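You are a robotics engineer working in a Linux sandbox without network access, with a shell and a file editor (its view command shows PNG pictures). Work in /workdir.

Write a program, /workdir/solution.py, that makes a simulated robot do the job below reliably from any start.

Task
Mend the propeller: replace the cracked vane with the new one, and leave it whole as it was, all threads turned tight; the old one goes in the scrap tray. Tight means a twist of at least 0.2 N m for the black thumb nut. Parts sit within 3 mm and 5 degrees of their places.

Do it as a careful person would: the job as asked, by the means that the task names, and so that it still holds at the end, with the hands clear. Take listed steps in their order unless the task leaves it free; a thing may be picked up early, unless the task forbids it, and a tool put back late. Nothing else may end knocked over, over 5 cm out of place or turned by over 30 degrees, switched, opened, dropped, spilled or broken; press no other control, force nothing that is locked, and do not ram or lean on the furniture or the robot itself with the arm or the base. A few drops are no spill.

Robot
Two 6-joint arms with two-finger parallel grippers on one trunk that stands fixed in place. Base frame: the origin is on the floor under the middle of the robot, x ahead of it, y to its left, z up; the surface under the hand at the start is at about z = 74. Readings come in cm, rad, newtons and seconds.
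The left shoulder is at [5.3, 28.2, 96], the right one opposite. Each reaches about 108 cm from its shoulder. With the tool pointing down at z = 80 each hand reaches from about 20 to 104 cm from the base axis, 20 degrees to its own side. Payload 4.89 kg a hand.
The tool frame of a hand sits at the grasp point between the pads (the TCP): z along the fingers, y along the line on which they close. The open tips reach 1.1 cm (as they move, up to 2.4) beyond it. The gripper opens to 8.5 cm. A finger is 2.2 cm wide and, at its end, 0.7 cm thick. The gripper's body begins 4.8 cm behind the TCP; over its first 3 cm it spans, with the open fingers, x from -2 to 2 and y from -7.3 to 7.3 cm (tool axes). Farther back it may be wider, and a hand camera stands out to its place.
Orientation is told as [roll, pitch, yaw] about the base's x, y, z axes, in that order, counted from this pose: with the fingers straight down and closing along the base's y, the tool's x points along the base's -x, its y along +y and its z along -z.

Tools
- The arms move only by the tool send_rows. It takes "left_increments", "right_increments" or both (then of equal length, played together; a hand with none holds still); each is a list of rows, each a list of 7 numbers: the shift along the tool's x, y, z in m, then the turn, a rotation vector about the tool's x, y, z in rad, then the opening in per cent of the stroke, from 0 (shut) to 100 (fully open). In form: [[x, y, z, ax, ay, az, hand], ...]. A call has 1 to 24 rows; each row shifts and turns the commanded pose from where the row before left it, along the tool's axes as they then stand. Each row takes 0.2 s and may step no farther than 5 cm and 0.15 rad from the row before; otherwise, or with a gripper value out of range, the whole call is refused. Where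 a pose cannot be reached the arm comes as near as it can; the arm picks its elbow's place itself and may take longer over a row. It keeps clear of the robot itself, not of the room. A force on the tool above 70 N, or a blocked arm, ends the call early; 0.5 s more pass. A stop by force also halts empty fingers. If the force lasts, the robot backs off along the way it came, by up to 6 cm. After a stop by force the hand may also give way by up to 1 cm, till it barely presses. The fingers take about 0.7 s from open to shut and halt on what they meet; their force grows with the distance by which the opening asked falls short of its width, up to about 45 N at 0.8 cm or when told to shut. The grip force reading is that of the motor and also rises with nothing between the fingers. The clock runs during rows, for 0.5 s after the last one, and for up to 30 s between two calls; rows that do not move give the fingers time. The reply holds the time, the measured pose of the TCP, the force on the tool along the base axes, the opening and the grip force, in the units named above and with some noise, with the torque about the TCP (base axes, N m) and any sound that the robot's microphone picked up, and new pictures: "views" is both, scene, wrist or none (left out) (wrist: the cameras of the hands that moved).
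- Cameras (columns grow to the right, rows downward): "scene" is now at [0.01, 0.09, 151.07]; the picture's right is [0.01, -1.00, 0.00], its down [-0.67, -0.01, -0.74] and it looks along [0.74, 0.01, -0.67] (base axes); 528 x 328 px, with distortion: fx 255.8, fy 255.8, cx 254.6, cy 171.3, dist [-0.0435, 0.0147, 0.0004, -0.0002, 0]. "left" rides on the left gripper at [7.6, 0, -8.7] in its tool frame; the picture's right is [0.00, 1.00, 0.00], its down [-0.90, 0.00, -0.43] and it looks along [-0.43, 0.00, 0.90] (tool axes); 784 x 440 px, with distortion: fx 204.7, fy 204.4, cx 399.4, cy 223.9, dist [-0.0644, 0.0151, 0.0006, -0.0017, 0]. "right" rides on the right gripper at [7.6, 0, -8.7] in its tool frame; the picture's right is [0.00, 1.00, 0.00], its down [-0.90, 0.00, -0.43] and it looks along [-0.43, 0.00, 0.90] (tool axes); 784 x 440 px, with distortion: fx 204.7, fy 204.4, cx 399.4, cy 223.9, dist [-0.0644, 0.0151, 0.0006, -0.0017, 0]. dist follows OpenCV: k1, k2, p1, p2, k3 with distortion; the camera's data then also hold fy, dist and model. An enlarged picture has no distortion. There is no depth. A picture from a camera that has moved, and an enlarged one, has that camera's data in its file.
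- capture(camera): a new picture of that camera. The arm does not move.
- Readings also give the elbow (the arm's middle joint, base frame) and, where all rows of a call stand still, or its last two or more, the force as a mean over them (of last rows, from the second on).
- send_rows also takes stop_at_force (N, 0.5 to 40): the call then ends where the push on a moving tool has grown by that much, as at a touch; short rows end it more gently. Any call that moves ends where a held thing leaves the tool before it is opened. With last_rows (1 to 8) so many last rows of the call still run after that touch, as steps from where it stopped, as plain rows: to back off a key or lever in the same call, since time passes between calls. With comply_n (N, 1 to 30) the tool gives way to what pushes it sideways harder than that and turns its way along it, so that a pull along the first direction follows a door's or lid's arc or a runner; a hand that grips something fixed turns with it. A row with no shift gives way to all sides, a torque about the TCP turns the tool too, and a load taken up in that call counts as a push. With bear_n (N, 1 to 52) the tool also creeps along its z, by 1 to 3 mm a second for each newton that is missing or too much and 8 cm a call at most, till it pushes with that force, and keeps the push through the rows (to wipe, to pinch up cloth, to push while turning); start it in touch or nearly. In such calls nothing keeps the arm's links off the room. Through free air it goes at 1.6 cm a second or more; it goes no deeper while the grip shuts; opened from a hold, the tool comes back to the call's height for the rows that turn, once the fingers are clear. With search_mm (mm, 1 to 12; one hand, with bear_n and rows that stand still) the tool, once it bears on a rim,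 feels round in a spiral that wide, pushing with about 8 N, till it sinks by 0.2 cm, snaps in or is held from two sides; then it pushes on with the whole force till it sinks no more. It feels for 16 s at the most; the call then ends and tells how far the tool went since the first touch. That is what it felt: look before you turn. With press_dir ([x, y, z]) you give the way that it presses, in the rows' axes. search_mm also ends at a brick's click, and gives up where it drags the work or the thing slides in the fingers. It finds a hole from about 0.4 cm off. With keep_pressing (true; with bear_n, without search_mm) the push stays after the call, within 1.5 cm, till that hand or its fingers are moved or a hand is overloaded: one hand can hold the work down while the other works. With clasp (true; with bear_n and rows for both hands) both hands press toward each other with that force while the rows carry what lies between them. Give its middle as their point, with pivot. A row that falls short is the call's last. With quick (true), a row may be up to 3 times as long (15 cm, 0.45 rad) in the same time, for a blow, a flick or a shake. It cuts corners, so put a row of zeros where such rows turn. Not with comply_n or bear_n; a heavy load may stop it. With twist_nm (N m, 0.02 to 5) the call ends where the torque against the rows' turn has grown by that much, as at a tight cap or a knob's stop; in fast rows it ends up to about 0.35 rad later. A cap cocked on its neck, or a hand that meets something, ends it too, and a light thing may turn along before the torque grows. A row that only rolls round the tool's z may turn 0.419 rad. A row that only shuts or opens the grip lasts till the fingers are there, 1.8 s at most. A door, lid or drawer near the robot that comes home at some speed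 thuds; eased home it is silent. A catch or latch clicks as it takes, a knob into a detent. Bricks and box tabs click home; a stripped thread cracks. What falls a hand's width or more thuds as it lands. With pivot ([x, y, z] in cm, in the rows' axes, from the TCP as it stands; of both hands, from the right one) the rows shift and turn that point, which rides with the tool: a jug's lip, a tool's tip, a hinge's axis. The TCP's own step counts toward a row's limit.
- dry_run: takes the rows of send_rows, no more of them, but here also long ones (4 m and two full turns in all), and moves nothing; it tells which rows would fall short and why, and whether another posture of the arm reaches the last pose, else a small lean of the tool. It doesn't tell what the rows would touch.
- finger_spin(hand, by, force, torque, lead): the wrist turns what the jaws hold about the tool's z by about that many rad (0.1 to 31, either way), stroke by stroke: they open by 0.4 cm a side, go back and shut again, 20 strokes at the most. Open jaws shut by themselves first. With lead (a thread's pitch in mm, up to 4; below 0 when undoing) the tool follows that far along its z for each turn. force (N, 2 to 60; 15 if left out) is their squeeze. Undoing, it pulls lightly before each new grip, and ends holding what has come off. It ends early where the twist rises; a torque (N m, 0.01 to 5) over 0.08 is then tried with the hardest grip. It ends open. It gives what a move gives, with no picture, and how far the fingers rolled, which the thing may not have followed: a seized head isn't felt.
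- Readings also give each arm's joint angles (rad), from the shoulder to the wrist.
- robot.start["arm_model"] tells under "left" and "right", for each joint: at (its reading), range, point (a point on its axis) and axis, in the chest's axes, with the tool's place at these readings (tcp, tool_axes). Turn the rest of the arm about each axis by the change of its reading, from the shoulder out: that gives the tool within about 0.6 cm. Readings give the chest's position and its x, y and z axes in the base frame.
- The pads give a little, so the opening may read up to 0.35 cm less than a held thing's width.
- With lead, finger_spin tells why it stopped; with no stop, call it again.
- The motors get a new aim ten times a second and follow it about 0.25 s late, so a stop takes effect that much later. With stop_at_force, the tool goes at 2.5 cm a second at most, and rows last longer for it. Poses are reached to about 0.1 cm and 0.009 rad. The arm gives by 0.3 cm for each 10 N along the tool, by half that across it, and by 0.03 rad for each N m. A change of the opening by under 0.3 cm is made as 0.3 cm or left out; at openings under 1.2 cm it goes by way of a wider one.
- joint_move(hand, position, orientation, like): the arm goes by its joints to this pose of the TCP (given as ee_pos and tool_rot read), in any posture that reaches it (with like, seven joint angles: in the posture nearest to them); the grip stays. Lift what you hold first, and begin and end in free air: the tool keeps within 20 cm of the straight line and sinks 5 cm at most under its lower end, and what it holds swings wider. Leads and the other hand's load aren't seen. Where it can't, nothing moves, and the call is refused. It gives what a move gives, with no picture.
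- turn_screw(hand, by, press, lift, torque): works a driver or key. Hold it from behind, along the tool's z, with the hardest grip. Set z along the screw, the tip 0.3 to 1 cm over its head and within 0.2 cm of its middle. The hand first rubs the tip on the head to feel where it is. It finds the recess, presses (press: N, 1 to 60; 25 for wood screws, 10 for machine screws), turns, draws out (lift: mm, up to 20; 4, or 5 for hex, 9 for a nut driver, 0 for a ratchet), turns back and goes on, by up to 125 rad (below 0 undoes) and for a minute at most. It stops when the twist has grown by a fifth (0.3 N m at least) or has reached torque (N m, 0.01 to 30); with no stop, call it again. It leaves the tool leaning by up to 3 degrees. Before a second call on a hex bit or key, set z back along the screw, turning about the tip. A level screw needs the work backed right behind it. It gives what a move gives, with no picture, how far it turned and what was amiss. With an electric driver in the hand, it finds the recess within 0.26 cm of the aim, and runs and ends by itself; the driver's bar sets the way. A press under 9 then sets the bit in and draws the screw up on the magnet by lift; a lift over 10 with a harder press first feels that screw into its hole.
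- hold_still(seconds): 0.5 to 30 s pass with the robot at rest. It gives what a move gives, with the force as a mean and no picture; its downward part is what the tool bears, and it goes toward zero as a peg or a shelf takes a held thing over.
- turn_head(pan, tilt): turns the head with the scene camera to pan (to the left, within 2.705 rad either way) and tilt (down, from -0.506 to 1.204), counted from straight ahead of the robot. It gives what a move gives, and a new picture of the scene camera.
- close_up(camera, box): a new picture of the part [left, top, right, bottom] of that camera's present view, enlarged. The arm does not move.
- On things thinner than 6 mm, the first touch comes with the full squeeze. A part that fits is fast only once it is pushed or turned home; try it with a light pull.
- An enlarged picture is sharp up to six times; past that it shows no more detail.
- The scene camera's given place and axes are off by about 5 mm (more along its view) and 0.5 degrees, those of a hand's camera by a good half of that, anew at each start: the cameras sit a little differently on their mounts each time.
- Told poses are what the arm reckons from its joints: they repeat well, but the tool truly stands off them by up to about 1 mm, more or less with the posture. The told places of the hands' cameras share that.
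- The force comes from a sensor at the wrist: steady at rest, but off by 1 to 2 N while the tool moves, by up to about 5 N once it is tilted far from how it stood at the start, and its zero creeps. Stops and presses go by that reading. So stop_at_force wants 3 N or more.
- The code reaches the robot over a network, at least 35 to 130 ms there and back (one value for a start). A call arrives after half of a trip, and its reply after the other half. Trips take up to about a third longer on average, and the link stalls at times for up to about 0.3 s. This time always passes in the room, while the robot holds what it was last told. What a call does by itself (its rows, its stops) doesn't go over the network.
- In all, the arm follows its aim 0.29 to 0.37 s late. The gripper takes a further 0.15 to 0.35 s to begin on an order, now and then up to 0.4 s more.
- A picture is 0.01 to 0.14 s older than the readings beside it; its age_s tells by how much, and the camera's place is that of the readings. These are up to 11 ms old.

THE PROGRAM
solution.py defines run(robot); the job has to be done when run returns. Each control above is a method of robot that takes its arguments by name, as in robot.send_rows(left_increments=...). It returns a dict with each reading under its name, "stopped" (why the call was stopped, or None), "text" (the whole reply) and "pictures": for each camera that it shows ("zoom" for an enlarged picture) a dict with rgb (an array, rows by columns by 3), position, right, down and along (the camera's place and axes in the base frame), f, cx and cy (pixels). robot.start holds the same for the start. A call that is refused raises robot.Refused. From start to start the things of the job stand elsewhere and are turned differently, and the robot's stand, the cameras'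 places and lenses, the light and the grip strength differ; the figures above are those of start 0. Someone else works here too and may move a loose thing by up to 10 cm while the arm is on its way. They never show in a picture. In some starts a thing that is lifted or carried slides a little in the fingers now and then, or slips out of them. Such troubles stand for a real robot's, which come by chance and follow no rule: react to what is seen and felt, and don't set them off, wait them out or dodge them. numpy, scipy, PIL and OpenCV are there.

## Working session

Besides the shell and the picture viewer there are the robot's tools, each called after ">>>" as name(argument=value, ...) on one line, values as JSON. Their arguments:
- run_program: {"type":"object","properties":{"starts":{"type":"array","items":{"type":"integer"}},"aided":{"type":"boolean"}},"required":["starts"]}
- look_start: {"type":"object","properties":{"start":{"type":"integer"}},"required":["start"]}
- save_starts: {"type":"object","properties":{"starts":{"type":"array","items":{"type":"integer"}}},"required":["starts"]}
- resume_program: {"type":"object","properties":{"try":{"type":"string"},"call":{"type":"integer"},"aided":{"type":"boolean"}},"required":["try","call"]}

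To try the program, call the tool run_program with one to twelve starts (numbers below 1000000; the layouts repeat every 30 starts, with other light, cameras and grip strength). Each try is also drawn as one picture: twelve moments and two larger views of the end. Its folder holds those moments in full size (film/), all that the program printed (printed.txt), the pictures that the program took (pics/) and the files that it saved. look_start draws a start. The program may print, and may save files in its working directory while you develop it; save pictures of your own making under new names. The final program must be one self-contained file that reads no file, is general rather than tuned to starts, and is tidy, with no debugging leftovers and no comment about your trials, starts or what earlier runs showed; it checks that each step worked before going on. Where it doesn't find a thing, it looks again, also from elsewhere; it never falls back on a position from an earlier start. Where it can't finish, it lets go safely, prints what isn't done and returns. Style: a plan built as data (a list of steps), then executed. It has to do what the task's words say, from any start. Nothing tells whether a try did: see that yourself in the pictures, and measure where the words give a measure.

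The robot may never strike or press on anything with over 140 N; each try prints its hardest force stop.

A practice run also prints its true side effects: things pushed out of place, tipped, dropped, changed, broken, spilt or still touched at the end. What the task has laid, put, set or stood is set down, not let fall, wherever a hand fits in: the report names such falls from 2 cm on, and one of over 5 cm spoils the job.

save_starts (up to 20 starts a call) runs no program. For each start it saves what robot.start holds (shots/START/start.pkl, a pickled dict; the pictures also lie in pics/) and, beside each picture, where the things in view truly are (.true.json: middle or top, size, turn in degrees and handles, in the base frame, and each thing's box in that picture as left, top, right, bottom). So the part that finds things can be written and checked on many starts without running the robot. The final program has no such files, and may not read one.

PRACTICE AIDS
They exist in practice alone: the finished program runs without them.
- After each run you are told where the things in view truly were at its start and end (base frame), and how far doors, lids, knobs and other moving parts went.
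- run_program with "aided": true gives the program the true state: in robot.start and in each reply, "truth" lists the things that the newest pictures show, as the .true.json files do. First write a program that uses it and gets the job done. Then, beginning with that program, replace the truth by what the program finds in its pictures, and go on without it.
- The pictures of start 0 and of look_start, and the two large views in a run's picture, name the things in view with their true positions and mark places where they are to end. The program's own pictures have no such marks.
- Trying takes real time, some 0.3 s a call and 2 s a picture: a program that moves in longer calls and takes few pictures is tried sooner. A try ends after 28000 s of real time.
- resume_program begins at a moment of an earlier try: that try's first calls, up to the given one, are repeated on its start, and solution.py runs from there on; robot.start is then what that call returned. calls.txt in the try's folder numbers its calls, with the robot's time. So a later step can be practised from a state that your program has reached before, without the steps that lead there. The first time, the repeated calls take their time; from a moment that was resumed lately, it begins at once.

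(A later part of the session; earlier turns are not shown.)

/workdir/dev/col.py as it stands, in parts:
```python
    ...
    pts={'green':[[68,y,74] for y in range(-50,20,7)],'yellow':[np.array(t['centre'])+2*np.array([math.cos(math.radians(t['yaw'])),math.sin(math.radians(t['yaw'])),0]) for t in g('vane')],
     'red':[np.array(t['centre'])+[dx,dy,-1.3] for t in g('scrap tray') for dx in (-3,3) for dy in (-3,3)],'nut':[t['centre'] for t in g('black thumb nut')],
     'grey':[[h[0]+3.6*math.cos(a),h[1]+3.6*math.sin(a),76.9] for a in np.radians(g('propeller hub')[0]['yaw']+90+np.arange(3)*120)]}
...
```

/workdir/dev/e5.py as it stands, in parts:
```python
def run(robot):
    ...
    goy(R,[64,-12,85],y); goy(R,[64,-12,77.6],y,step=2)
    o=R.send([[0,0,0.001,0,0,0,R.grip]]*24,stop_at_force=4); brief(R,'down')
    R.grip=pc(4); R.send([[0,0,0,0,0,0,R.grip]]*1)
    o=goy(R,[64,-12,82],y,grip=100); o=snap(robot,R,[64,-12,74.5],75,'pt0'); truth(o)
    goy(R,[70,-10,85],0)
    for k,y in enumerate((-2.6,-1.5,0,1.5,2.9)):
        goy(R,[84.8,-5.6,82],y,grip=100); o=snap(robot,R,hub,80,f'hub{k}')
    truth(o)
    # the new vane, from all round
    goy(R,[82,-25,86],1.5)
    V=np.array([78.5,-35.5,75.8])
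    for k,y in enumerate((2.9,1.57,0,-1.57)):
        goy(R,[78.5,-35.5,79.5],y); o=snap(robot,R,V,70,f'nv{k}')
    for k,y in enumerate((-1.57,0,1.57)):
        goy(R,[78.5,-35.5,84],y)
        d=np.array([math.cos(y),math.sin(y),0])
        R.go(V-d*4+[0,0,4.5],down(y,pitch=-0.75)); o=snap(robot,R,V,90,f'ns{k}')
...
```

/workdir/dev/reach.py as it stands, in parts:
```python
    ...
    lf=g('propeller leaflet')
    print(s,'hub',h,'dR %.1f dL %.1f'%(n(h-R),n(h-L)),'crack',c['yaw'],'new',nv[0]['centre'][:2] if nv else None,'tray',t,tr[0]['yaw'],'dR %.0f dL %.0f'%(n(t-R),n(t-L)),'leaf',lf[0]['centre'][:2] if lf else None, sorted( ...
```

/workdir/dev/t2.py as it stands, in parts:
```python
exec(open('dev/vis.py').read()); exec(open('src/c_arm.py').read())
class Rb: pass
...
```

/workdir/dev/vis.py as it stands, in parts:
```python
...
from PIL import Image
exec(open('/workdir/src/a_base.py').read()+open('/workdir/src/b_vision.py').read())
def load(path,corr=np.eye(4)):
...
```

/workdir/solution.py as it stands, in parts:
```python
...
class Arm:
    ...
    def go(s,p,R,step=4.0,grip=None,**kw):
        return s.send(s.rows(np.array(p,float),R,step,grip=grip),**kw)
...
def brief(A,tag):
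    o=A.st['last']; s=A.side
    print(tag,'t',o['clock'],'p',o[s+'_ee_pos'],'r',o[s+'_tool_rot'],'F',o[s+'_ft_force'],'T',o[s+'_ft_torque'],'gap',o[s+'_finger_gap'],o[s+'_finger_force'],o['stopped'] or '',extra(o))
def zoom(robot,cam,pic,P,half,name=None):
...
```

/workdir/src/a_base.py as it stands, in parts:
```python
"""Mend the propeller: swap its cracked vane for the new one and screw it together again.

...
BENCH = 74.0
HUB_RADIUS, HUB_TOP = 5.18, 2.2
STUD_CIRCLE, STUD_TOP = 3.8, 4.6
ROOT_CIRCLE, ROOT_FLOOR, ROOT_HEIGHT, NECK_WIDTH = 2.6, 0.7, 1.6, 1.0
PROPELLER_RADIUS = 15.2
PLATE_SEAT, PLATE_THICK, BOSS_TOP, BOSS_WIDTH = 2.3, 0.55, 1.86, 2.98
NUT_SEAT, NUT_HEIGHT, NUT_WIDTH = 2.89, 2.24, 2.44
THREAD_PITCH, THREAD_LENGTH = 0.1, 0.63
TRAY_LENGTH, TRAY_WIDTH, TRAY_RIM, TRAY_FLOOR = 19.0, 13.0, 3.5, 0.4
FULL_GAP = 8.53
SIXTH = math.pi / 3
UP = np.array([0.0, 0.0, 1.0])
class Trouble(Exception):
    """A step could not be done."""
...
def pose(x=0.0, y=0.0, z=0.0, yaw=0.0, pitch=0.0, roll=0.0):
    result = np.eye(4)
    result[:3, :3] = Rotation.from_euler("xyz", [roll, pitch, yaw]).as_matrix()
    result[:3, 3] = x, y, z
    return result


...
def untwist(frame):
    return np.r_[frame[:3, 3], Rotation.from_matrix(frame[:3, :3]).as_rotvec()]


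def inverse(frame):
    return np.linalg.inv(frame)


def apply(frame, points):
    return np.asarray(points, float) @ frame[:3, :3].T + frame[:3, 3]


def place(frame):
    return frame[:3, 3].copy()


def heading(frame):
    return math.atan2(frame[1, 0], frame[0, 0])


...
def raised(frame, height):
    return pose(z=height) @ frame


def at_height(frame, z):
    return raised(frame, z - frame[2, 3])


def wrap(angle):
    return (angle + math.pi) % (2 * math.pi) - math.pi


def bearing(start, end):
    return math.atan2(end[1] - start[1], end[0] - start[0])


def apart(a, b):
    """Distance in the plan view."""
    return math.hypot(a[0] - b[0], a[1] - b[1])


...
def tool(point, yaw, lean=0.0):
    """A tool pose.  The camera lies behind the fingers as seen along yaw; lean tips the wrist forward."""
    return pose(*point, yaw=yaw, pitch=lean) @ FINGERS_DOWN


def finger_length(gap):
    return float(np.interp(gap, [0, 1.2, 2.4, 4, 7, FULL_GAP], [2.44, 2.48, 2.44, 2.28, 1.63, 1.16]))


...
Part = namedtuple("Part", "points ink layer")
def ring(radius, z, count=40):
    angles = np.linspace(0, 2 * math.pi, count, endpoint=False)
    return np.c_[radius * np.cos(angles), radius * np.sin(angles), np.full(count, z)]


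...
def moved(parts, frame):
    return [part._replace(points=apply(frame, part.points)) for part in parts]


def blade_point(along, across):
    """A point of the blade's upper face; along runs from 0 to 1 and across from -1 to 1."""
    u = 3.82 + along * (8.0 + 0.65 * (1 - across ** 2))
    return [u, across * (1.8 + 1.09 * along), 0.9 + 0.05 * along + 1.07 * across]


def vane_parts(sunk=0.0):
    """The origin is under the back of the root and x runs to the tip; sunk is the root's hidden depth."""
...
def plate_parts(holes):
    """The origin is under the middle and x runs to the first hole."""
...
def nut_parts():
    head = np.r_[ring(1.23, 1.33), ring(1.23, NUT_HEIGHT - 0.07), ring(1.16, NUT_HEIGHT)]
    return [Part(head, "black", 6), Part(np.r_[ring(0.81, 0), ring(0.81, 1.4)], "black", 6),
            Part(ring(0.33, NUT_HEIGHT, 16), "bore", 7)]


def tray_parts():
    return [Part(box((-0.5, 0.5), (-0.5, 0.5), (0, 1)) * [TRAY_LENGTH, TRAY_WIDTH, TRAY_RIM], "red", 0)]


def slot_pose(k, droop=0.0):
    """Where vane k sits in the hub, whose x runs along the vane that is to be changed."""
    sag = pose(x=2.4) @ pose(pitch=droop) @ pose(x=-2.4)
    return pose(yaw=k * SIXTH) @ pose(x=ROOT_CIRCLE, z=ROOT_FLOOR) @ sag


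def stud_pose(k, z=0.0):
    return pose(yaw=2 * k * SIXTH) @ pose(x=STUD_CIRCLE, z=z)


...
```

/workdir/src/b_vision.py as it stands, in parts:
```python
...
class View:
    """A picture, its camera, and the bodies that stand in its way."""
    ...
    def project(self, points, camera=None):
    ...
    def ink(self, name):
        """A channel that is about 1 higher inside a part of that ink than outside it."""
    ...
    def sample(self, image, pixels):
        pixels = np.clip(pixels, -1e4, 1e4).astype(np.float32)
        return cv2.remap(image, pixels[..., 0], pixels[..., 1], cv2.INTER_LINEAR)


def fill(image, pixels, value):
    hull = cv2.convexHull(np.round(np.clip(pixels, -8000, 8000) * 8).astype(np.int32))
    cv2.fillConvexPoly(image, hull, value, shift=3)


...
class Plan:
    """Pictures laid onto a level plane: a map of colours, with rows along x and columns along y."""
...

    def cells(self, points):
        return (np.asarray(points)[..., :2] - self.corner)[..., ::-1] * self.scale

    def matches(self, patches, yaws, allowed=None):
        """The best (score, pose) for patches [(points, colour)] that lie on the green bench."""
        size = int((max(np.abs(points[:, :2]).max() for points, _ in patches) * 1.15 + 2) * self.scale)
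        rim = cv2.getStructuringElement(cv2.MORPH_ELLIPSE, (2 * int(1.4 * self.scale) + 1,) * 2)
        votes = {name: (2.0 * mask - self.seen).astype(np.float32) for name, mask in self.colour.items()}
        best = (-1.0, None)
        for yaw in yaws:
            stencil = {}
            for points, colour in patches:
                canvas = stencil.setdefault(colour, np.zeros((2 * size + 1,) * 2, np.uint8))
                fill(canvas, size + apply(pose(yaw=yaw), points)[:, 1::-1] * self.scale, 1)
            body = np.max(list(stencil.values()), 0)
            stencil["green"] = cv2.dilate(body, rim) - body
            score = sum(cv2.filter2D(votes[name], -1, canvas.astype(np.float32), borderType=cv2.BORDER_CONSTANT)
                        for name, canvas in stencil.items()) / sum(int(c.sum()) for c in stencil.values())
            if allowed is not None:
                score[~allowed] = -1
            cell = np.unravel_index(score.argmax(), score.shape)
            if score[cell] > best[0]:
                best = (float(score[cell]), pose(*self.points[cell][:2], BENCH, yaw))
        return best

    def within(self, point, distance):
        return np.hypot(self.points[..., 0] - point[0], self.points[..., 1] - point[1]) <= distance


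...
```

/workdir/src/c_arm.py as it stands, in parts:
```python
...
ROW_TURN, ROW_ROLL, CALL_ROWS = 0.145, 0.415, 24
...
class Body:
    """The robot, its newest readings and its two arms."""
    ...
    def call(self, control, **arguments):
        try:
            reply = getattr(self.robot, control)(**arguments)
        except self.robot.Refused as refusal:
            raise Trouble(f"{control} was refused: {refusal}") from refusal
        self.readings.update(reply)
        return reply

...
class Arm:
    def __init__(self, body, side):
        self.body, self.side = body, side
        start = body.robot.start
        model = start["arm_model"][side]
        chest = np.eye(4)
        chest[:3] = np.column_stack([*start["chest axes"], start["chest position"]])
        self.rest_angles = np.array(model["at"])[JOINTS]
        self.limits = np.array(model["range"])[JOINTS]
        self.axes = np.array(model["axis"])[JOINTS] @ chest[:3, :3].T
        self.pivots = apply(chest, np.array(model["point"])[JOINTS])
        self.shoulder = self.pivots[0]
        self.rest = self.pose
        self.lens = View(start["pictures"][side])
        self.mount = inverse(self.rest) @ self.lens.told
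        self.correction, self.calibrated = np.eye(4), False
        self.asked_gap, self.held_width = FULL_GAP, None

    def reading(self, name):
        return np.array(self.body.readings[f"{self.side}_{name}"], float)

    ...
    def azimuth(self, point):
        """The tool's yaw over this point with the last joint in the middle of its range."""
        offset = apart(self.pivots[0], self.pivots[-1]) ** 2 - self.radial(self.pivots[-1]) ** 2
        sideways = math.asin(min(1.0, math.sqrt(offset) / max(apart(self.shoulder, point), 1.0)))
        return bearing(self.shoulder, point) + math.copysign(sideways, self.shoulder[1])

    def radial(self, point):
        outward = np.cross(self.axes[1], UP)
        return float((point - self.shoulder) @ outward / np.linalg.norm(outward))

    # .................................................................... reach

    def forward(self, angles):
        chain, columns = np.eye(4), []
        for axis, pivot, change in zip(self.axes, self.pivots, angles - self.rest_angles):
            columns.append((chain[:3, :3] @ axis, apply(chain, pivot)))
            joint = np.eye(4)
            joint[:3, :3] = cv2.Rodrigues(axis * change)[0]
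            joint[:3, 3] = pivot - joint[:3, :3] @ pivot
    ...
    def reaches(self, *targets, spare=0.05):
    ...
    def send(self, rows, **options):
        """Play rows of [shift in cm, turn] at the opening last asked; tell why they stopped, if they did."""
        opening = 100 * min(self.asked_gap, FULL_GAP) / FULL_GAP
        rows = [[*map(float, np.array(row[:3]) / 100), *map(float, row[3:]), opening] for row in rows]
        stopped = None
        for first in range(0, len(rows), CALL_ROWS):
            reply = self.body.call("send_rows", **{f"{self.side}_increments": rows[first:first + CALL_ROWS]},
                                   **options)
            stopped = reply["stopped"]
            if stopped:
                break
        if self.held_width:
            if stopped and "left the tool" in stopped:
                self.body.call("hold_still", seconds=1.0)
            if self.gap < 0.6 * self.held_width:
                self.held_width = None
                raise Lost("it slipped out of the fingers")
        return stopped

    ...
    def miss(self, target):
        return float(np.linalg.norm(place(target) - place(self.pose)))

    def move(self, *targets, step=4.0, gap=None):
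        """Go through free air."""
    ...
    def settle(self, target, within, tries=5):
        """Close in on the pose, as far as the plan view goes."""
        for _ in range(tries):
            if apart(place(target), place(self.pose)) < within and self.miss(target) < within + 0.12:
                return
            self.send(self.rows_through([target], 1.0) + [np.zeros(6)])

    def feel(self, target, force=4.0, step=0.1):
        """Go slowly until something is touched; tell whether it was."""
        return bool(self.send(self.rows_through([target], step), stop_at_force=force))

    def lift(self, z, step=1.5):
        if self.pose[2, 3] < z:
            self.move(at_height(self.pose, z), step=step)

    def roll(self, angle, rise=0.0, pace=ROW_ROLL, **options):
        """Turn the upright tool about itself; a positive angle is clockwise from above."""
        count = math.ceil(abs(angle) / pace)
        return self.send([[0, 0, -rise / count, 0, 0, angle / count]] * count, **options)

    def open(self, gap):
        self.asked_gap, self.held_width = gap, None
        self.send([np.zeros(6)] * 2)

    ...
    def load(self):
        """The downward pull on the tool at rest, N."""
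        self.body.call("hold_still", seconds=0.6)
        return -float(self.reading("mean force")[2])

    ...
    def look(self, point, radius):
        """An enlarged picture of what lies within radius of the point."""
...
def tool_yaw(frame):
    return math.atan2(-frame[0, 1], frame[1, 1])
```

```bash
cd /workdir; python - <<'EOF'
s=open('src/c_arm.py').read()
a=s.index("        offset = apart(self.pivots[0]"); b=s.index("    # ....................................."+"............................... reach")
s=s[:a]+'''        sideways = (self.pivots[-1] - self.shoulder) @ self.axes[1]
        return bearing(self.shoulder, point) - math.asin(sideways / max(apart(self.shoulder, point), 20.0))

    def upright(self, point, z, turn=0.0):
        """The fingers-down pose over the point, turned from the middle of the last joint's range."""
        return tool([point[0], point[1], z], self.azimuth(point) + turn)

'''+s[b:]
s=s.replace('''    def roll(self, angle, rise=0.0, pace=ROW_ROLL, **options):
        """Turn the upright tool about itself; a positive angle is clockwise from above."""
        count = math.ceil(abs(angle) / pace)
        return self.send([[0, 0, -rise / count, 0, 0, angle / count]] * count, **options)
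''','''    def roll(self, angle, gap, rise=0.0, pace=ROW_ROLL, **options):
        """Set the fingers, then turn the upright tool about itself; positive is clockwise from above."""
        wait = [] if gap == self.asked_gap else [np.zeros(6)]
        self.asked_gap, self.held_width = gap, None
        count = max(1, math.ceil(abs(angle) / pace))
        return self.send(wait + [[0, 0, -rise / count, 0, 0, angle / count]] * count, **options)

    def room_to_roll(self, direction):
        """How far the last joint can still go, clockwise (1) or the other way (-1)."""
        return self.limits[5, 1] - 0.1 + direction * self.axes[5][2] * self.reading("joint angles")[6]
''')
open('src/c_arm.py','w').write(s)
s=open('src/b_vision.py').read()
a=s.index("    def matches("); b=s.index("    def within(")
s=s[:a]+'''    def match(self, patches, yaws, allowed, ground="green"):
        """The best (score, pose) for patches [(points, colour)] that lie on a ground of one colour."""
        size = int((max(np.hypot(*points[:, :2].T).max() for points, _ in patches) + 2) * self.scale)
        rim = cv2.getStructuringElement(cv2.MORPH_ELLIPSE, (2 * int(1.4 * self.scale) + 1,) * 2)
        best = (-1.0, None)

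        def count(mask, canvas):
            return cv2.filter2D(mask.astype(np.float32), -1, canvas.astype(np.float32),
                                borderType=cv2.BORDER_CONSTANT)

        for yaw in yaws:
            stencil = {}
            for points, colour in patches:
                canvas = stencil.setdefault(colour, np.zeros((2 * size + 1,) * 2, np.uint8))
                fill(canvas, size + apply(pose(yaw=yaw), points)[:, 1::-1] * self.scale, 1)
            body = np.max(list(stencil.values()), 0)
            border = cv2.dilate(body, rim) - body
            inside = sum(count(self.colour[name], canvas) for name, canvas in stencil.items())
            inside /= count(self.seen, body) + 0.2 * body.sum()
            around = count(self.colour[ground], border) / (count(self.seen, border) + 0.2 * border.sum())
            score = np.where(allowed, 1.44 * inside * around, -1)
            cell = np.unravel_index(score.argmax(), score.shape)
            if score[cell] > best[0]:
                best = (float(score[cell]), pose(*self.points[cell][:2], BENCH, yaw))
        return best

'''+s[b:]
s=s.replace('''    def cells(self, points):
        return (np.asarray(points)[..., :2] - self.corner)[..., ::-1] * self.scale

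''','')
s+='''

def crack_share(view, vane):
    """How much of the blade is covered by dark lines; None if too little of it is in sight."""
    face = np.array([[blade_point(a, b) for b in np.linspace(-0.8, 0.8, 5)] for a in np.linspace(0.1, 0.92, 5)])
    pixels = view.project(apply(vane, cv2.resize(face, (90, 150))))
    seen = view.sample(view.clear, pixels) > 0
    if seen.mean() < 0.6:
        return None
    red = cv2.GaussianBlur(view.sample(view.rgb[..., 0], pixels), (0, 0), 0.7)
    around = cv2.morphologyEx(red, cv2.MORPH_CLOSE, np.ones((9, 9), np.uint8))
    return float(np.mean(((red < 0.68 * around) & (around > 60))[seen]))
'''
open('src/b_vision.py','w').write(s)
EOF
cat > src/d_job.py <<'EOF'


# ---------------------------------------------------------------------- things

LEVEL = (1.0, 1.0, 0, 0, 0, 0.1)
DROOP = 0.05


class Thing:
    """Something that lies on the bench: how it looks, and where it was last seen."""

    name, radius, middle, spread = "", 5.0, (0, 0, 0), LEVEL
    yaws, map_scale, ground = (0.0,), 3.0, "green"

    def __init__(self, frame=None):
        self.pose = frame

    @property
    def centre(self):
        return apply(self.pose, self.middle)

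    def refine(self, view, screens=()):
        """The fitted pose, if the view shows the thing about where it is expected."""
        result = fit([view], self.parts(), self.pose, self.spread, (0.8, 0.4, 0.2, 0.12), screens)
        return result.pose if result.share > 0.55 and result.count > 30 else None

    def spotted(self, frame):
        """Take a rough place from a map."""
        self.pose = frame


class Propeller(Thing):
    """Its x runs along the vane that is to be changed."""

    name, radius, middle = "propeller", 7.5, (0, 0, HUB_TOP)
    yaws = np.radians(np.arange(0, 60, 4))

    def __init__(self):
        super().__init__()
        self.vanes, self.plate_on, self.clamped = set(range(6)), True, True
        self.first_stud = SIXTH / 2
        self.nut_rise = {k: 0.0 for k in range(3)}

    def seat(self):
        return pose(z=PLATE_SEAT + (0 if self.clamped else 0.07), yaw=self.first_stud)

    def stud(self, k, z=0.0):
        return pose(yaw=self.first_stud) @ stud_pose(k, z)

    def parts(self, without_nut=None):
        parts = [part for k in self.vanes
                 for part in moved(vane_parts(1.5), slot_pose(k, 0 if self.clamped else DROOP))]
        if self.plate_on:
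            parts += moved(plate_parts(holes=False), self.seat())
        else:
            parts.append(Part(ring(HUB_RADIUS, HUB_TOP - 0.15), "grey", 0))
        for k in range(3):
            if k not in self.nut_rise:
                parts += moved([Part(np.r_[ring(0.33, HUB_TOP), ring(0.33, STUD_TOP)], None, 6)], self.stud(k))
            else:
                parts += moved(nut_parts(), self.stud(k, NUT_SEAT + self.nut_rise[k]))
        return parts

    def patches(self):
        blade = vane_parts()[-1].points
        return [(apply(slot_pose(k), blade), "yellow") for k in range(6)] + [(ring(HUB_RADIUS, 0), "grey")]

    def spotted(self, frame):
        sixths = 0 if self.pose is None else round(wrap(heading(self.pose) - heading(frame)) / SIXTH)
        self.pose = frame @ pose(yaw=sixths * SIXTH)


class Plate(Thing):
    name, radius, middle = "clamp plate", 6.5, (0, 0, PLATE_THICK)

    def parts(self):
        return plate_parts(holes=True)

    def patches(self):
        return [(ring(HUB_RADIUS, 0), "grey")]

    def refine(self, view, screens=()):
        disc = fit([view], plate_parts(holes=False), self.pose, (1, 1, 0, 0, 0, 0), (0.8, 0.4, 0.2), screens)
        if disc.share < 0.55:
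            return None
        angles = np.radians(np.arange(360))
        circle = view.project(apply(disc.pose, ring(STUD_CIRCLE, PLATE_THICK, 360)))[None]
        darkness = view.sample(view.ink("hole"), circle)[0]
        spots = gaussian_filter1d(darkness, 2.5, mode="wrap") - gaussian_filter1d(darkness, 10, mode="wrap")
        spots *= cv2.erode(view.sample(view.clear, circle), np.ones((1, 15), np.uint8))[0]
        start = disc.pose @ pose(yaw=angles[spots.reshape(3, 120).sum(0).argmax()])
        result = fit([view], self.parts(), start, LEVEL, (0.25, 0.12), screens)
        return result.pose if result.share > 0.55 else None


class Nut(Thing):
    name, radius, middle, spread = "thumb nut", 3.5, (0, 0, 1.4), (1, 1, 0, 0, 0, 0)
    map_scale = 5.0

    def parts(self):
        return nut_parts()

    def patches(self):
        return [(ring(1.2, 0), "black")]


class Vane(Thing):
    radius, middle, spread = 6.0, (4.0, 0, 0.8), (1, 1, 0.4, 0.2, 0.05, 0.1)
    yaws = np.radians(np.arange(0, 360, 8))

    def __init__(self, name, frame=None, sunk=1.5):
        super().__init__(frame)
        self.name, self.sunk = name, sunk

    def parts(self):
        return vane_parts(self.sunk)

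    def patches(self):
        return [(part.points, "yellow") for part in vane_parts()]

    def spotted(self, frame):
        self.pose = frame @ (pose(z=0.85, pitch=DROOP) if self.sunk else pose(z=0.1))


class Tray(Thing):
    name, radius, middle = "scrap tray", 13.0, (0, 0, TRAY_RIM / 2)
    yaws, map_scale = np.radians(np.arange(0, 180, 6)), 2.0

    def parts(self):
        return tray_parts()

    def patches(self):
        return [(tray_parts()[0].points, "red")]

    def refine(self, view, screens=()):
        result = fit([view], self.parts(), self.pose, self.spread, (2.0, 1.0, 0.5), screens)
        return result.pose if result.share > 0.55 and result.count > 20 else None

    def distance(self, points):
        """How far these points lie outside the tray in the plan view."""
        beyond = abs(apply(inverse(self.pose), points)[..., :2]) - [TRAY_LENGTH / 2, TRAY_WIDTH / 2]
        return np.linalg.norm(np.maximum(beyond, 0), axis=-1)


# ------------------------------------------------------------------------- job

HOVER = BENCH + 9.2             # the fingertips clear everything on the propeller
OVER_STUDS = BENCH + STUD_TOP + 0.3
OVER_BLADES = BENCH + 4.0
NUT_GRIP = NUT_HEIGHT + 1.62    # from the nut's foot up to the tool, the fingertips staying above the boss
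BOSS_GRIP = 3.3
NUT_GAP, BOSS_GAP, NECK_GAP, BLADE_GAP = 3.4, 3.9, 2.0, 7.0
STROKE = 5.8
STROKE_RISE = THREAD_PITCH * STROKE / (2 * math.pi)
PINCH_LEAN, STEADY_LEAN = 0.44, -0.56
TIGHT, LEAST_TIGHT = 0.33, 0.25     # N m, both well over the 0.2 that is asked


def pinch(vane):
    """The tool pose that takes a vane by the top of its neck, the camera straight over the root."""
    corner = apply(vane, [3.5, 0, ROOT_HEIGHT / 2]) + 0.22 * UP
    return tool(corner, heading(vane), PINCH_LEAN) @ pose(x=1.1, z=-2.47)


class Job:
    def __init__(self, robot):
        self.body = Body(robot)
        self.arms = (self.body.right, self.body.left)
        self.propeller, self.tray = Propeller(), Tray()
        self.new_vane, self.old_vane = Vane("new vane"), Vane("cracked vane")
        self.plate, self.loose_nuts = Plate(), []
        self.worker = self.helper = self.home = self.bench = self.steadied = None

    # .................................................................. finding

    def spot(self, thing, views, near, distance):
        """Look for the thing on a map made of the views; tell whether it is there."""
        plan = Plan(views, near, distance + 17, BENCH + thing.middle[2] * 0.8, thing.map_scale)
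        allowed = plan.within(near, distance) & (plan.within(self.arms[0].shoulder, 108)
                                                 | plan.within(self.arms[1].shoulder, 108))
        if isinstance(thing, Vane) and self.propeller.pose is not None:
            allowed &= ~plan.within(self.propeller.centre, HUB_RADIUS + 1)
        for other in self.loose_nuts:
            if other is not thing and isinstance(thing, Nut):
                allowed &= ~plan.within(other.centre, 2.0)
        score, frame = plan.match(thing.patches(), thing.yaws, allowed, thing.ground)
        if score > 0.4:
            thing.spotted(frame)
        return score > 0.4

    def overview(self, arm, point, side=0.0):
        """A pose from which the camera looks down on the point and all around it."""
        outward = bearing(arm.shoulder, point)
        distance = min(apart(arm.shoulder, point) - 5, 88)
        where = apply(pose(*arm.shoulder[:2], BENCH + 22, outward), [distance, side, 0])
        return tool(where, outward, -0.3)

    def search(self, arm, thing):
        """Find a thing that is not where it was, from here and then from elsewhere."""
        near = thing.centre
        if self.spot(thing, [arm.view()], near, 14):
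            return
        for side, distance in ((0, 16), (-12, 25), (12, 35)):
            arm.lift(HOVER)
            arm.move(self.overview(arm, near, side))
            if self.spot(thing, [arm.view()], near, distance):
                return
        raise Trouble(f"the {thing.name} is nowhere to be seen")

    def sight(self, arm, thing, screens=()):
        """Measure the thing from where the arm stands; tell whether it was about where expected."""
        frame = thing.refine(arm.look(thing.centre, thing.radius), screens)
        if frame is not None:
            thing.pose = frame
        return frame is not None

    def approach(self, arm, thing, hover, gap=None, screens=lambda: ()):
        """Go to hover() and measure the thing from there, following it if it has been moved."""
        first = thing.pose
        for _ in range(5):
            arm.move(hover(), gap=gap)
            if not self.sight(arm, thing, screens()):
                self.search(arm, thing)
            elif arm.miss(hover()) < 1.5:
                if thing is self.propeller and apart(place(first), place(thing.pose)) > 2.5:
                    self.home = thing.pose @ inverse(first) @ self.home
                return
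        raise Trouble(f"the {thing.name} could not be measured")

    def survey(self):
        start = self.body.robot.start["pictures"]
        views = [View(start[arm.side], screens=self.body.screens()) for arm in self.arms]
        missing = [self.propeller, self.tray, self.new_vane]
        for ahead, aside in ((80, 20), (88, 38), (72, 15)):
            for arm in self.arms:
                arm.move(tool([ahead, math.copysign(aside, arm.shoulder[1]), BENCH + 27], 0, -0.3))
            views += [arm.view() for arm in self.arms]
            missing = [thing for thing in missing if not self.spot(thing, views, (85, 0), 65)]
            if not missing:
                break
            views = views[-2:]
        if missing:
            raise Trouble("not found: " + ", ".join(thing.name for thing in missing))
        self.bench = Plan(views, (80, 0), (35, 75), BENCH, 2.0)
        self.worker = min(self.arms, key=lambda arm: apart(arm.shoulder, self.propeller.centre))
        self.helper = self.body.other(self.worker)

    def retire(self, arm):
        """Take an empty hand up and out of the other's way."""
        arm.lift(HOVER + 3)
        side = math.copysign(1, arm.shoulder[1])
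        y = side * max(38.0, side * self.propeller.centre[1] + 38)
        arm.move(tool([62, y, BENCH + 24], arm.azimuth([62, y])))

    def crack_shares(self, arm):
        shares = [None] * 6
        for side in (0, -10, 10):
            if None in shares:
                arm.move(self.overview(arm, self.propeller.centre, side))
            for k in range(6):
                if shares[k] is None:
                    vane = self.propeller.pose @ slot_pose(k)
                    shares[k] = crack_share(arm.look(apply(vane, [8, 0, 1]), 6), vane)
        if None in shares:
            raise Trouble("not every blade could be seen")
        return np.array(shares)

    def study_propeller(self):
        """Tell which way the nuts stand and which vane is cracked."""
        arm, propeller = self.worker, self.propeller
        self.retire(self.helper)
        arm.move(self.overview(arm, propeller.centre))
        view, trials = arm.look(propeller.centre, 11), []
        for propeller.first_stud in (SIXTH / 2, -SIXTH / 2):
            result = fit([view], propeller.parts(), propeller.pose, LEVEL, (1.2, 0.6, 0.3))
            trials.append((result.share, propeller.first_stud, result.pose))
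        share, propeller.first_stud, frame = max(trials, key=lambda trial: trial[0])
        if share < 0.6:
            self.search(arm, propeller)
            raise Trouble("the propeller does not look as expected")
        propeller.pose = frame
        shares = self.crack_shares(arm)
        cracked = int(shares.argmax())
        if shares[cracked] < max(0.004, 3 * np.sort(shares)[-2]):
            raise Trouble("no single vane stands out as cracked")
        propeller.pose = self.home = frame @ pose(yaw=cracked * SIXTH)
        propeller.first_stud -= cracked * SIXTH

    def calibrate(self, side):
        """Learn how a hand's camera truly sits by viewing the propeller from several sides."""
        arm, propeller = getattr(self.body, side), self.propeller
        self.retire(self.body.other(arm))

        def vantage(turn, higher=0.0):
            short = max(0.0, apart(arm.shoulder, propeller.centre) - 88)
            point = apply(pose(*propeller.centre, bearing(propeller.centre, arm.shoulder)), [short, 0, 0])
            return arm.upright(point, HOVER + higher + 0.3 * short, turn)

        self.approach(arm, propeller, lambda: vantage(-1.7), FULL_GAP)
        views = []
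        for turn, higher in ((-1.7, 0), (0, 4), (1.7, 0)):
            arm.move(vantage(turn, higher))
            views.append(arm.look(propeller.centre, propeller.radius))
        result = fit(views, propeller.parts(), propeller.pose, LEVEL, (0.7, 0.35, 0.18, 0.1), calibrate=True)
        if result.share < 0.6:
            raise Trouble(f"the views of the {side} camera do not agree")
        arm.correction, propeller.pose = result.correction, result.pose

    # .................................................................. parking

    def free_spot(self, radius, start, arms, reach=88.0):
        """The nearest clear place on the bench that these arms reach."""
        plan = self.bench
        bare = cv2.morphologyEx(plan.colour["green"].astype(np.uint8), cv2.MORPH_CLOSE, np.ones((3, 3), np.uint8))
        room = cv2.distanceTransform(np.pad(bare, 1), cv2.DIST_L2, 5)[1:-1, 1:-1] / plan.scale

        def distance(point):
            return np.hypot(plan.points[..., 0] - point[0], plan.points[..., 1] - point[1])

        others = [(self.propeller.centre, PROPELLER_RADIUS + 1), (self.new_vane.centre, 8.0)]
        others += [(nut.centre, 2.0) for nut in self.loose_nuts]
        others += [] if self.propeller.plate_on else [(self.plate.centre, HUB_RADIUS)]
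        room = np.min([room, self.tray.distance(plan.points)] + [distance(at) - size for at, size in others], 0)
        if self.steadied is not None:
            line = apply(inverse(self.steadied), plan.points)
            room = np.minimum(room, np.hypot(np.minimum(line[..., 0] - 13, 0), line[..., 1]) - 18)
        cost = distance(start) + 6 * np.maximum(0, radius + 2.5 - room)
        for arm in arms:
            cost += 10 * np.maximum(0, distance(arm.shoulder) - reach)
        cost[room < radius] = np.inf
        if np.isinf(cost.min()):
            raise Trouble("there is no free place on the bench")
        return plan.points[np.unravel_index(cost.argmin(), cost.shape)].copy()

    def set_down(self, arm, target, gap):
        """Lower what is held until it rests at the target pose of the tool, and let go."""
        arm.move(raised(target, 0.7), step=1.5)
        if not arm.feel(raised(target, -0.8)):
            raise Trouble("nothing was felt under the held thing")
        arm.open(gap)
        arm.lift(HOVER)

    # ................................................................ steadying

    def draw_nearer(self):
        """Slide the propeller toward the working arm if a nut lies at the end of its reach."""
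        arm, propeller = self.worker, self.propeller
        for _ in range(4):
            studs = [place(propeller.pose @ propeller.stud(k)) for k in range(3)]
            distances = [apart(arm.shoulder, stud) for stud in studs]
            if all(arm.reaches(arm.upright(stud, HOVER + 1.0)) for stud in studs):
                return
            k = int(np.argmin(distances))
            self.over_stud(k, 0.0)
            arm.move(self.nut_hold(k, 0.0), step=1.5)
            arm.grip(NUT_WIDTH)
            pull = max(distances) - 89.8
            direction = bearing(place(arm.pose), arm.shoulder)
            arm.move(pose(pull * math.cos(direction), pull * math.sin(direction)) @ arm.pose, step=0.3)
            arm.open(NUT_GAP)
            arm.lift(HOVER)
            self.over_stud(k, 0.0)
        raise Trouble("the far nut stays out of reach")

    def steady(self):
        """Put the helping hand's fingers astride a blade, so that the propeller cannot spin."""
        arm, propeller = self.helper, self.propeller
        self.unsteady()
        choices = []
        for k in range(6):
            line = propeller.pose @ pose(yaw=k * SIXTH)
            height = finger_length(BLADE_GAP) * math.cos(STEADY_LEAN) - 1.1 * math.sin(STEADY_LEAN)
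            hold = tool(apply(line, [13.3, 0, height]), heading(line) + math.pi, STEADY_LEAN)
            turn = wrap(heading(line) - bearing(propeller.centre, arm.shoulder))
            cost = abs(turn + math.copysign(0.2, arm.shoulder[1])) + 0.5 * (k == 0)
            under = apply(line, [[13.3, -4, 0], [13.3, 4, 0], [24, 0, 0], [27, 0, 0]])
            cost += 1.0 * (self.tray.distance(under).min() < 3.5)
            if abs(turn) < 1.4 and arm.reaches(hold, raised(hold, 7)):
                choices.append((cost, line, hold))
        if not choices:
            raise Trouble("the helping hand reaches no blade")
        _, line, hold = min(choices, key=lambda choice: choice[0])
        arm.move(raised(hold, 9), raised(hold, 4.5), gap=BLADE_GAP)
        arm.settle(raised(hold, 4.5), 0.12)
        arm.feel(raised(hold, -0.3), step=0.2)
        self.steadied = line
        if arm.pose[2, 3] > hold[2, 3] + 0.4:
            self.unsteady()
            self.over_stud(0, 0.0)
            raise Trouble("the helping hand did not get astride the blade")

    def unsteady(self):
        if self.steadied is not None:
            self.steadied = None
            self.helper.lift(BENCH + 11, step=1.0)
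            self.retire(self.helper)

    def keep_steady(self):
        """Renew the helping hand's hold if the propeller is no longer in it."""
        if self.steadied is not None:
            blades = [apply(self.propeller.pose @ pose(yaw=k * SIXTH), [13.3, 0, 0]) for k in range(6)]
            if min(apart(blade, apply(self.steadied, [13.3, 0, 0])) for blade in blades) < 2.0:
                return False
        self.steady()
        return True

    # ..................................................................... nuts

    def nut_hold(self, k, turn):
        propeller = self.propeller
        stud = place(propeller.pose @ propeller.stud(k))
        return self.worker.upright(stud, BENCH + NUT_SEAT + max(0.0, propeller.nut_rise[k]) + NUT_GRIP, turn)

    def over_stud(self, k, turn):
        def hover():
            return self.worker.upright(place(self.propeller.pose @ self.propeller.stud(k)), HOVER, turn)

        self.approach(self.worker, self.propeller, hover, NUT_GAP)

    def measure_nut(self, k):
        """How far nut k stands above its seat; None if there is no nut on that stud."""
        propeller = self.propeller
        seat = propeller.pose @ propeller.stud(k, NUT_SEAT)
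        view = self.worker.look(apply(seat, [0, 0, 1.5]), 3.0)
        result = fit([view], nut_parts(), raised(seat, propeller.nut_rise.get(k, 0.3)), (0.03, 0.03, 1, 0, 0, 0))
        return result.pose[2, 3] - seat[2, 3] if result.share > 0.55 else None

    def take_hold_of_nut(self, k, turn):
        """Bring the open fingers down round nut k, the propeller being held."""
        self.over_stud(k, turn)
        if self.keep_steady():
            self.over_stud(k, turn)
        rise = self.measure_nut(k)
        if rise is None:
            raise Trouble(f"there is no nut on stud {k + 1}")
        self.propeller.nut_rise[k] = rise
        hold = self.nut_hold(k, turn)
        self.worker.settle(raised(hold, 1.5), 0.08)
        if self.worker.feel(hold, force=6, step=0.4):
            raise Trouble("a finger came down on the nut")
        self.worker.settle(hold, 0.08, tries=3)

    def stroke(self, direction, rise, **options):
        arm = self.worker
        stopped = arm.roll(direction * min(STROKE, arm.room_to_roll(direction)), 0.0, rise, **options)
        if abs(arm.gap - NUT_WIDTH) > 0.3:
            raise Trouble("the nut is not between the fingers")
        return stopped

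    def wind_back(self, k, direction):
        arm = self.worker
        rise = self.nut_hold(k, 0.0)[2, 3] - arm.pose[2, 3]
        arm.roll(-direction * arm.room_to_roll(-direction), NUT_GAP, float(np.clip(rise, -0.25, 0.25)))

    def take_off_nut(self, k):
        arm, propeller = self.worker, self.propeller
        if k not in propeller.nut_rise:
            return
        self.take_hold_of_nut(k, -STROKE / 2)
        empty = arm.load()
        for _ in range(14):
            self.stroke(-1, 0.4 * STROKE_RISE)
            propeller.nut_rise[k] += STROKE_RISE
            if propeller.nut_rise[k] > THREAD_LENGTH + 0.02:
                propeller.nut_rise[k] = THREAD_LENGTH
                low = arm.pose
                arm.move(raised(low, 0.45), step=0.15)
                if arm.load() - empty < 1.5:
                    break
                arm.move(low, step=0.15)
            self.wind_back(k, -1)
        else:
            raise Trouble(f"nut {k + 1} does not come off its thread")
        stud = place(propeller.pose @ propeller.stud(k))
        spot = self.free_spot(3.0, stud, [arm])
        del propeller.nut_rise[k]
        propeller.clamped = bool(propeller.nut_rise)
        nut = Nut(pose(*spot))
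        self.loose_nuts.append(nut)
        arm.held_width = NUT_WIDTH
        arm.lift(OVER_STUDS + NUT_GRIP, step=0.5)
        arm.move(*self.way_out(arm, stud, spot, NUT_GRIP, 2.0), step=2.0)
        self.set_down(arm, arm.upright(spot, BENCH + NUT_GRIP, 2.0), NUT_GAP + 0.6)
        self.approach(arm, nut, lambda: arm.upright(nut.centre, HOVER, 2.0))

    def way_out(self, arm, stud, spot, grip, turn):
        """Poses that carry a nut from over its stud, round the other nuts, to over a place on the bench."""
        centre = self.propeller.centre
        first, last = bearing(centre, stud), bearing(centre, spot)
        swing = wrap(last - first)
        angles = first + swing * np.linspace(0, 1, 1 + math.ceil(abs(swing) / 0.8))
        points = [apply(pose(*centre, angle), [8.0, 0, 0]) for angle in angles]
        heights = [OVER_STUDS] + [OVER_BLADES] * len(points)
        return [arm.upright(point, z + grip, turn) for point, z in zip(points + [spot], heights)]

    def pick_nut(self, nut, turn):
        arm = self.worker
        self.approach(arm, nut, lambda: arm.upright(nut.centre, HOVER - 1.5, turn), NUT_GAP + 0.4)
        hold = arm.upright(nut.centre, BENCH + NUT_GRIP - 0.15, turn)
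        arm.move(raised(hold, 1.5))
        arm.settle(raised(hold, 1.5), 0.06)
        if arm.feel(hold, force=6, step=0.4):
            raise Trouble("a finger came down on the nut")
        arm.grip(NUT_WIDTH)
        return inverse(arm.pose) @ pose(*place(arm.pose)[:2], BENCH, arm.yaw)

    def held_nut(self, held):
        """The held nut's pose in the tool frame, as the camera shows it."""
        arm = self.worker
        middle = pose(z=1.8)
        view = arm.look(apply(arm.pose @ held, [0, 0, 1.2]), 2.5)
        result = fit([view], moved(nut_parts(), inverse(middle)), arm.pose @ held @ middle,
                     (0.3, 0.02, 0.15, 0.005, 0.04, 0), (0.6, 0.3, 0.12))
        if result.share < 0.55:
            raise Trouble("the nut does not sit in the fingers as it should")
        return inverse(arm.pose) @ result.pose @ inverse(middle)

    def work_in(self, arm, target, slack, search):
        """Lower a held part over the studs to the target, feeling round for them if it meets their tops."""
        arm.feel(raised(target, -0.1), step=0.12)
        for _ in range(2):
            if arm.pose[2, 3] > target[2, 3] + slack:
                arm.send([np.zeros(6)] * 3, bear_n=6, search_mm=search)
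        return arm.pose[2, 3] < target[2, 3] + slack

    def put_on_nut(self, k):
        arm, propeller = self.worker, self.propeller
        if k in propeller.nut_rise:
            return
        nut = min(self.loose_nuts, key=lambda loose: apart(loose.centre, propeller.centre))

        def stud():
            return place(propeller.pose @ propeller.stud(k))

        turn = float(np.clip(wrap(bearing(propeller.centre, stud()) - arm.azimuth(stud())), -2.4, 2.4))
        held = self.pick_nut(nut, turn)
        arm.lift(OVER_BLADES + NUT_GRIP)
        arm.move(*self.way_out(arm, stud(), nut.centre, NUT_GRIP, turn)[-2::-1], step=2.0)

        def over(z):
            return pose(*stud()[:2], z, arm.azimuth(stud()) + turn) @ inverse(held)

        self.approach(arm, propeller, lambda: over(OVER_STUDS + 0.1),
                      screens=lambda: [apply(arm.pose @ held, part.points) for part in nut_parts()[:2]])
        held = self.held_nut(held)
        arm.settle(over(OVER_STUDS), 0.05)
        if not self.work_in(arm, over(BENCH + NUT_SEAT + THREAD_LENGTH), 0.35, 4):
            raise Trouble(f"the nut did not go onto stud {k + 1}")
        arm.open(NUT_GAP)
        arm.lift(HOVER)
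        self.loose_nuts.remove(nut)
        propeller.nut_rise[k] = THREAD_LENGTH

    def run_down_nut(self, k):
        """Spin nut k down until it meets the plate."""
        propeller = self.propeller
        for _ in range(3):
            self.take_hold_of_nut(k, STROKE / 2)
            for _ in range(math.ceil(propeller.nut_rise[k] / STROKE_RISE) + 2):
                stopped = self.stroke(1, -STROKE_RISE, twist_nm=0.12)
                propeller.nut_rise[k] = max(0.0, propeller.nut_rise[k] - STROKE_RISE)
                if stopped:
                    break
                self.wind_back(k, 1)
            self.worker.open(NUT_GAP)
            self.worker.lift(HOVER)
            propeller.clamped = True
            self.sight(self.worker, propeller)
            rise = self.measure_nut(k)
            if stopped and rise is not None and rise < 0.2:
                return
        raise Trouble(f"nut {k + 1} does not run down to the plate")

    def tighten_nut(self, k):
        """Turn nut k in small steps until the wrist feels the twist that is wanted."""
        arm = self.worker
        self.take_hold_of_nut(k, 2.4)
        zero = []
        for _ in range(3):
            self.body.call("hold_still", seconds=0.5)
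            zero.append(arm.reading("ft_torque")[2])
        arm.grip(NUT_WIDTH)
        twists = [0.0]
        while arm.room_to_roll(1) > 0.4:
            arm.roll(0.3 if twists[-1] < 0.17 and len(twists) > 1 else 0.14, 0.0, pace=0.07)
            twists.append(float(arm.reading("ft_torque")[2] - np.mean(zero)))
            slipping = len(twists) > 8 and np.median(twists[-8:]) > LEAST_TIGHT
            if min(twists[-2:]) > TIGHT - 0.04 and twists[-1] > TIGHT or slipping:
                break
        arm.open(NUT_GAP)
        arm.lift(HOVER)
        if np.median(twists[-3:]) < LEAST_TIGHT and min(twists[-2:]) < LEAST_TIGHT:
            raise Trouble(f"nut {k + 1} is not tight yet")
        print(f"nut {k + 1} took {max(twists):.2f} N m")

    # .................................................................... plate

    def boss_hold(self, plate, above=0.0):
        """The tool pose on the boss with two holes in sight and the last joint nearest its middle."""
        arm, centre = self.worker, place(plate)
        turn = min((wrap(heading(plate @ stud_pose(k)) - arm.azimuth(centre)) for k in range(3)), key=abs)
        return arm.upright(centre, centre[2] + BOSS_GRIP + above, turn)

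    def take_boss(self, plate):
        arm = self.worker
        hold = self.boss_hold(plate)
        arm.move(raised(hold, 1.8))
        arm.settle(raised(hold, 1.8), 0.07)
        if arm.feel(hold, force=6, step=0.4):
            raise Trouble("a finger came down on the boss")
        arm.grip(BOSS_WIDTH)

    def turn_for_vane(self):
        """The least turn of the propeller after which the hands can get at the vane's slot."""
        for turn in sorted(np.radians(np.arange(-20, 21, 2)), key=abs):
            holds = [pinch(self.propeller.pose @ pose(yaw=turn + extra) @ slot_pose(0)) for extra in (-0.06, 0, 0.06)]
            if self.body.right.reaches(*holds, raised(holds[1], 4.5)):
                return turn
        raise Trouble("the vane's slot is out of reach")

    def slide_hub(self, goal):
        """Slide the propeller, held by the boss of its plate, to another pose on the bench."""
        arm = self.worker
        arm.move(goal @ inverse(self.propeller.pose) @ arm.pose, step=0.4)
        self.propeller.pose = goal

    def take_off_plate(self):
        arm, propeller = self.worker, self.propeller
        if not propeller.plate_on:
            return
        self.approach(arm, propeller, lambda: at_height(self.boss_hold(propeller.pose @ propeller.seat()), HOVER),
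                      BOSS_GAP)
        turn = self.turn_for_vane()
        empty = arm.load()
        self.take_boss(propeller.pose @ propeller.seat())
        if turn:
            self.slide_hub(propeller.pose @ pose(yaw=turn))
            arm.roll(math.copysign(0.015, turn), 0.0)
            arm.held_width = BOSS_WIDTH
        held = inverse(arm.pose) @ propeller.pose @ propeller.seat()
        spot = self.free_spot(HUB_RADIUS + 1, propeller.centre, [arm])
        arm.lift(OVER_STUDS + BOSS_GRIP, step=0.4)
        if arm.load() - empty > 3.5:
            self.set_down(arm, propeller.pose @ propeller.seat() @ inverse(held), BOSS_GAP)
            raise Trouble("the plate sticks on the studs")
        propeller.plate_on = False
        turn = wrap(arm.yaw - arm.azimuth(propeller.centre))
        rest = arm.upright(spot, BENCH + BOSS_GRIP, turn)
        self.plate.pose = at_height(rest @ held, BENCH)
        clear = apply(pose(*propeller.centre, bearing(propeller.centre, spot)), [10.5, 0, 0])
        arm.move(arm.upright(clear, OVER_STUDS + BOSS_GRIP, turn), raised(rest, OVER_BLADES - BENCH), step=2.0)
        self.set_down(arm, rest, BOSS_GAP + 0.4)
        self.approach(arm, self.plate, lambda: at_height(self.boss_hold(self.plate.pose), HOVER))

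    def put_on_plate(self):
        arm, propeller, plate = self.worker, self.propeller, self.plate
        if propeller.plate_on:
            return
        self.retire(self.helper)
        self.approach(arm, propeller, lambda: at_height(self.boss_hold(propeller.pose @ propeller.seat()), HOVER),
                      FULL_GAP)
        self.approach(arm, plate, lambda: at_height(self.boss_hold(plate.pose), HOVER), BOSS_GAP)
        self.take_boss(plate.pose)
        held = inverse(arm.pose) @ plate.pose
        held = held @ pose(yaw=2 * SIXTH * round(wrap(arm.yaw - heading(plate.pose)) / (2 * SIXTH)))
        arm.lift(OVER_STUDS + BOSS_GRIP + 0.1)

        def over(z):
            seat = propeller.pose @ propeller.seat()
            return pose(*place(seat)[:2], z, tool_yaw(self.boss_hold(seat))) @ inverse(held)

        measured = propeller.pose
        self.approach(arm, propeller, lambda: over(OVER_STUDS + 0.1),
                      screens=lambda: [apply(arm.pose @ held, np.r_[ring(5.3, 0), ring(5.3, PLATE_THICK)])])
        if apart(place(measured), place(propeller.pose)) < 0.4:
            propeller.pose = measured
        result = fit([arm.look(apply(arm.pose @ held, plate.middle), plate.radius)], plate.parts(),
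                     arm.pose @ held, (0.4, 0.2, 0.2, 0.01, 0.04, 0.04))
        if result.share < 0.55:
            raise Trouble("the plate does not sit in the fingers as it should")
        held = inverse(arm.pose) @ result.pose
        arm.settle(over(OVER_STUDS), 0.05)
        if not self.work_in(arm, over(BENCH + PLATE_SEAT), 0.35, 3):
            raise Trouble("the plate did not go onto the studs")
        propeller.plate_on = True
        back = wrap(heading(self.home) - heading(propeller.pose))
        if abs(back) > 0.08:
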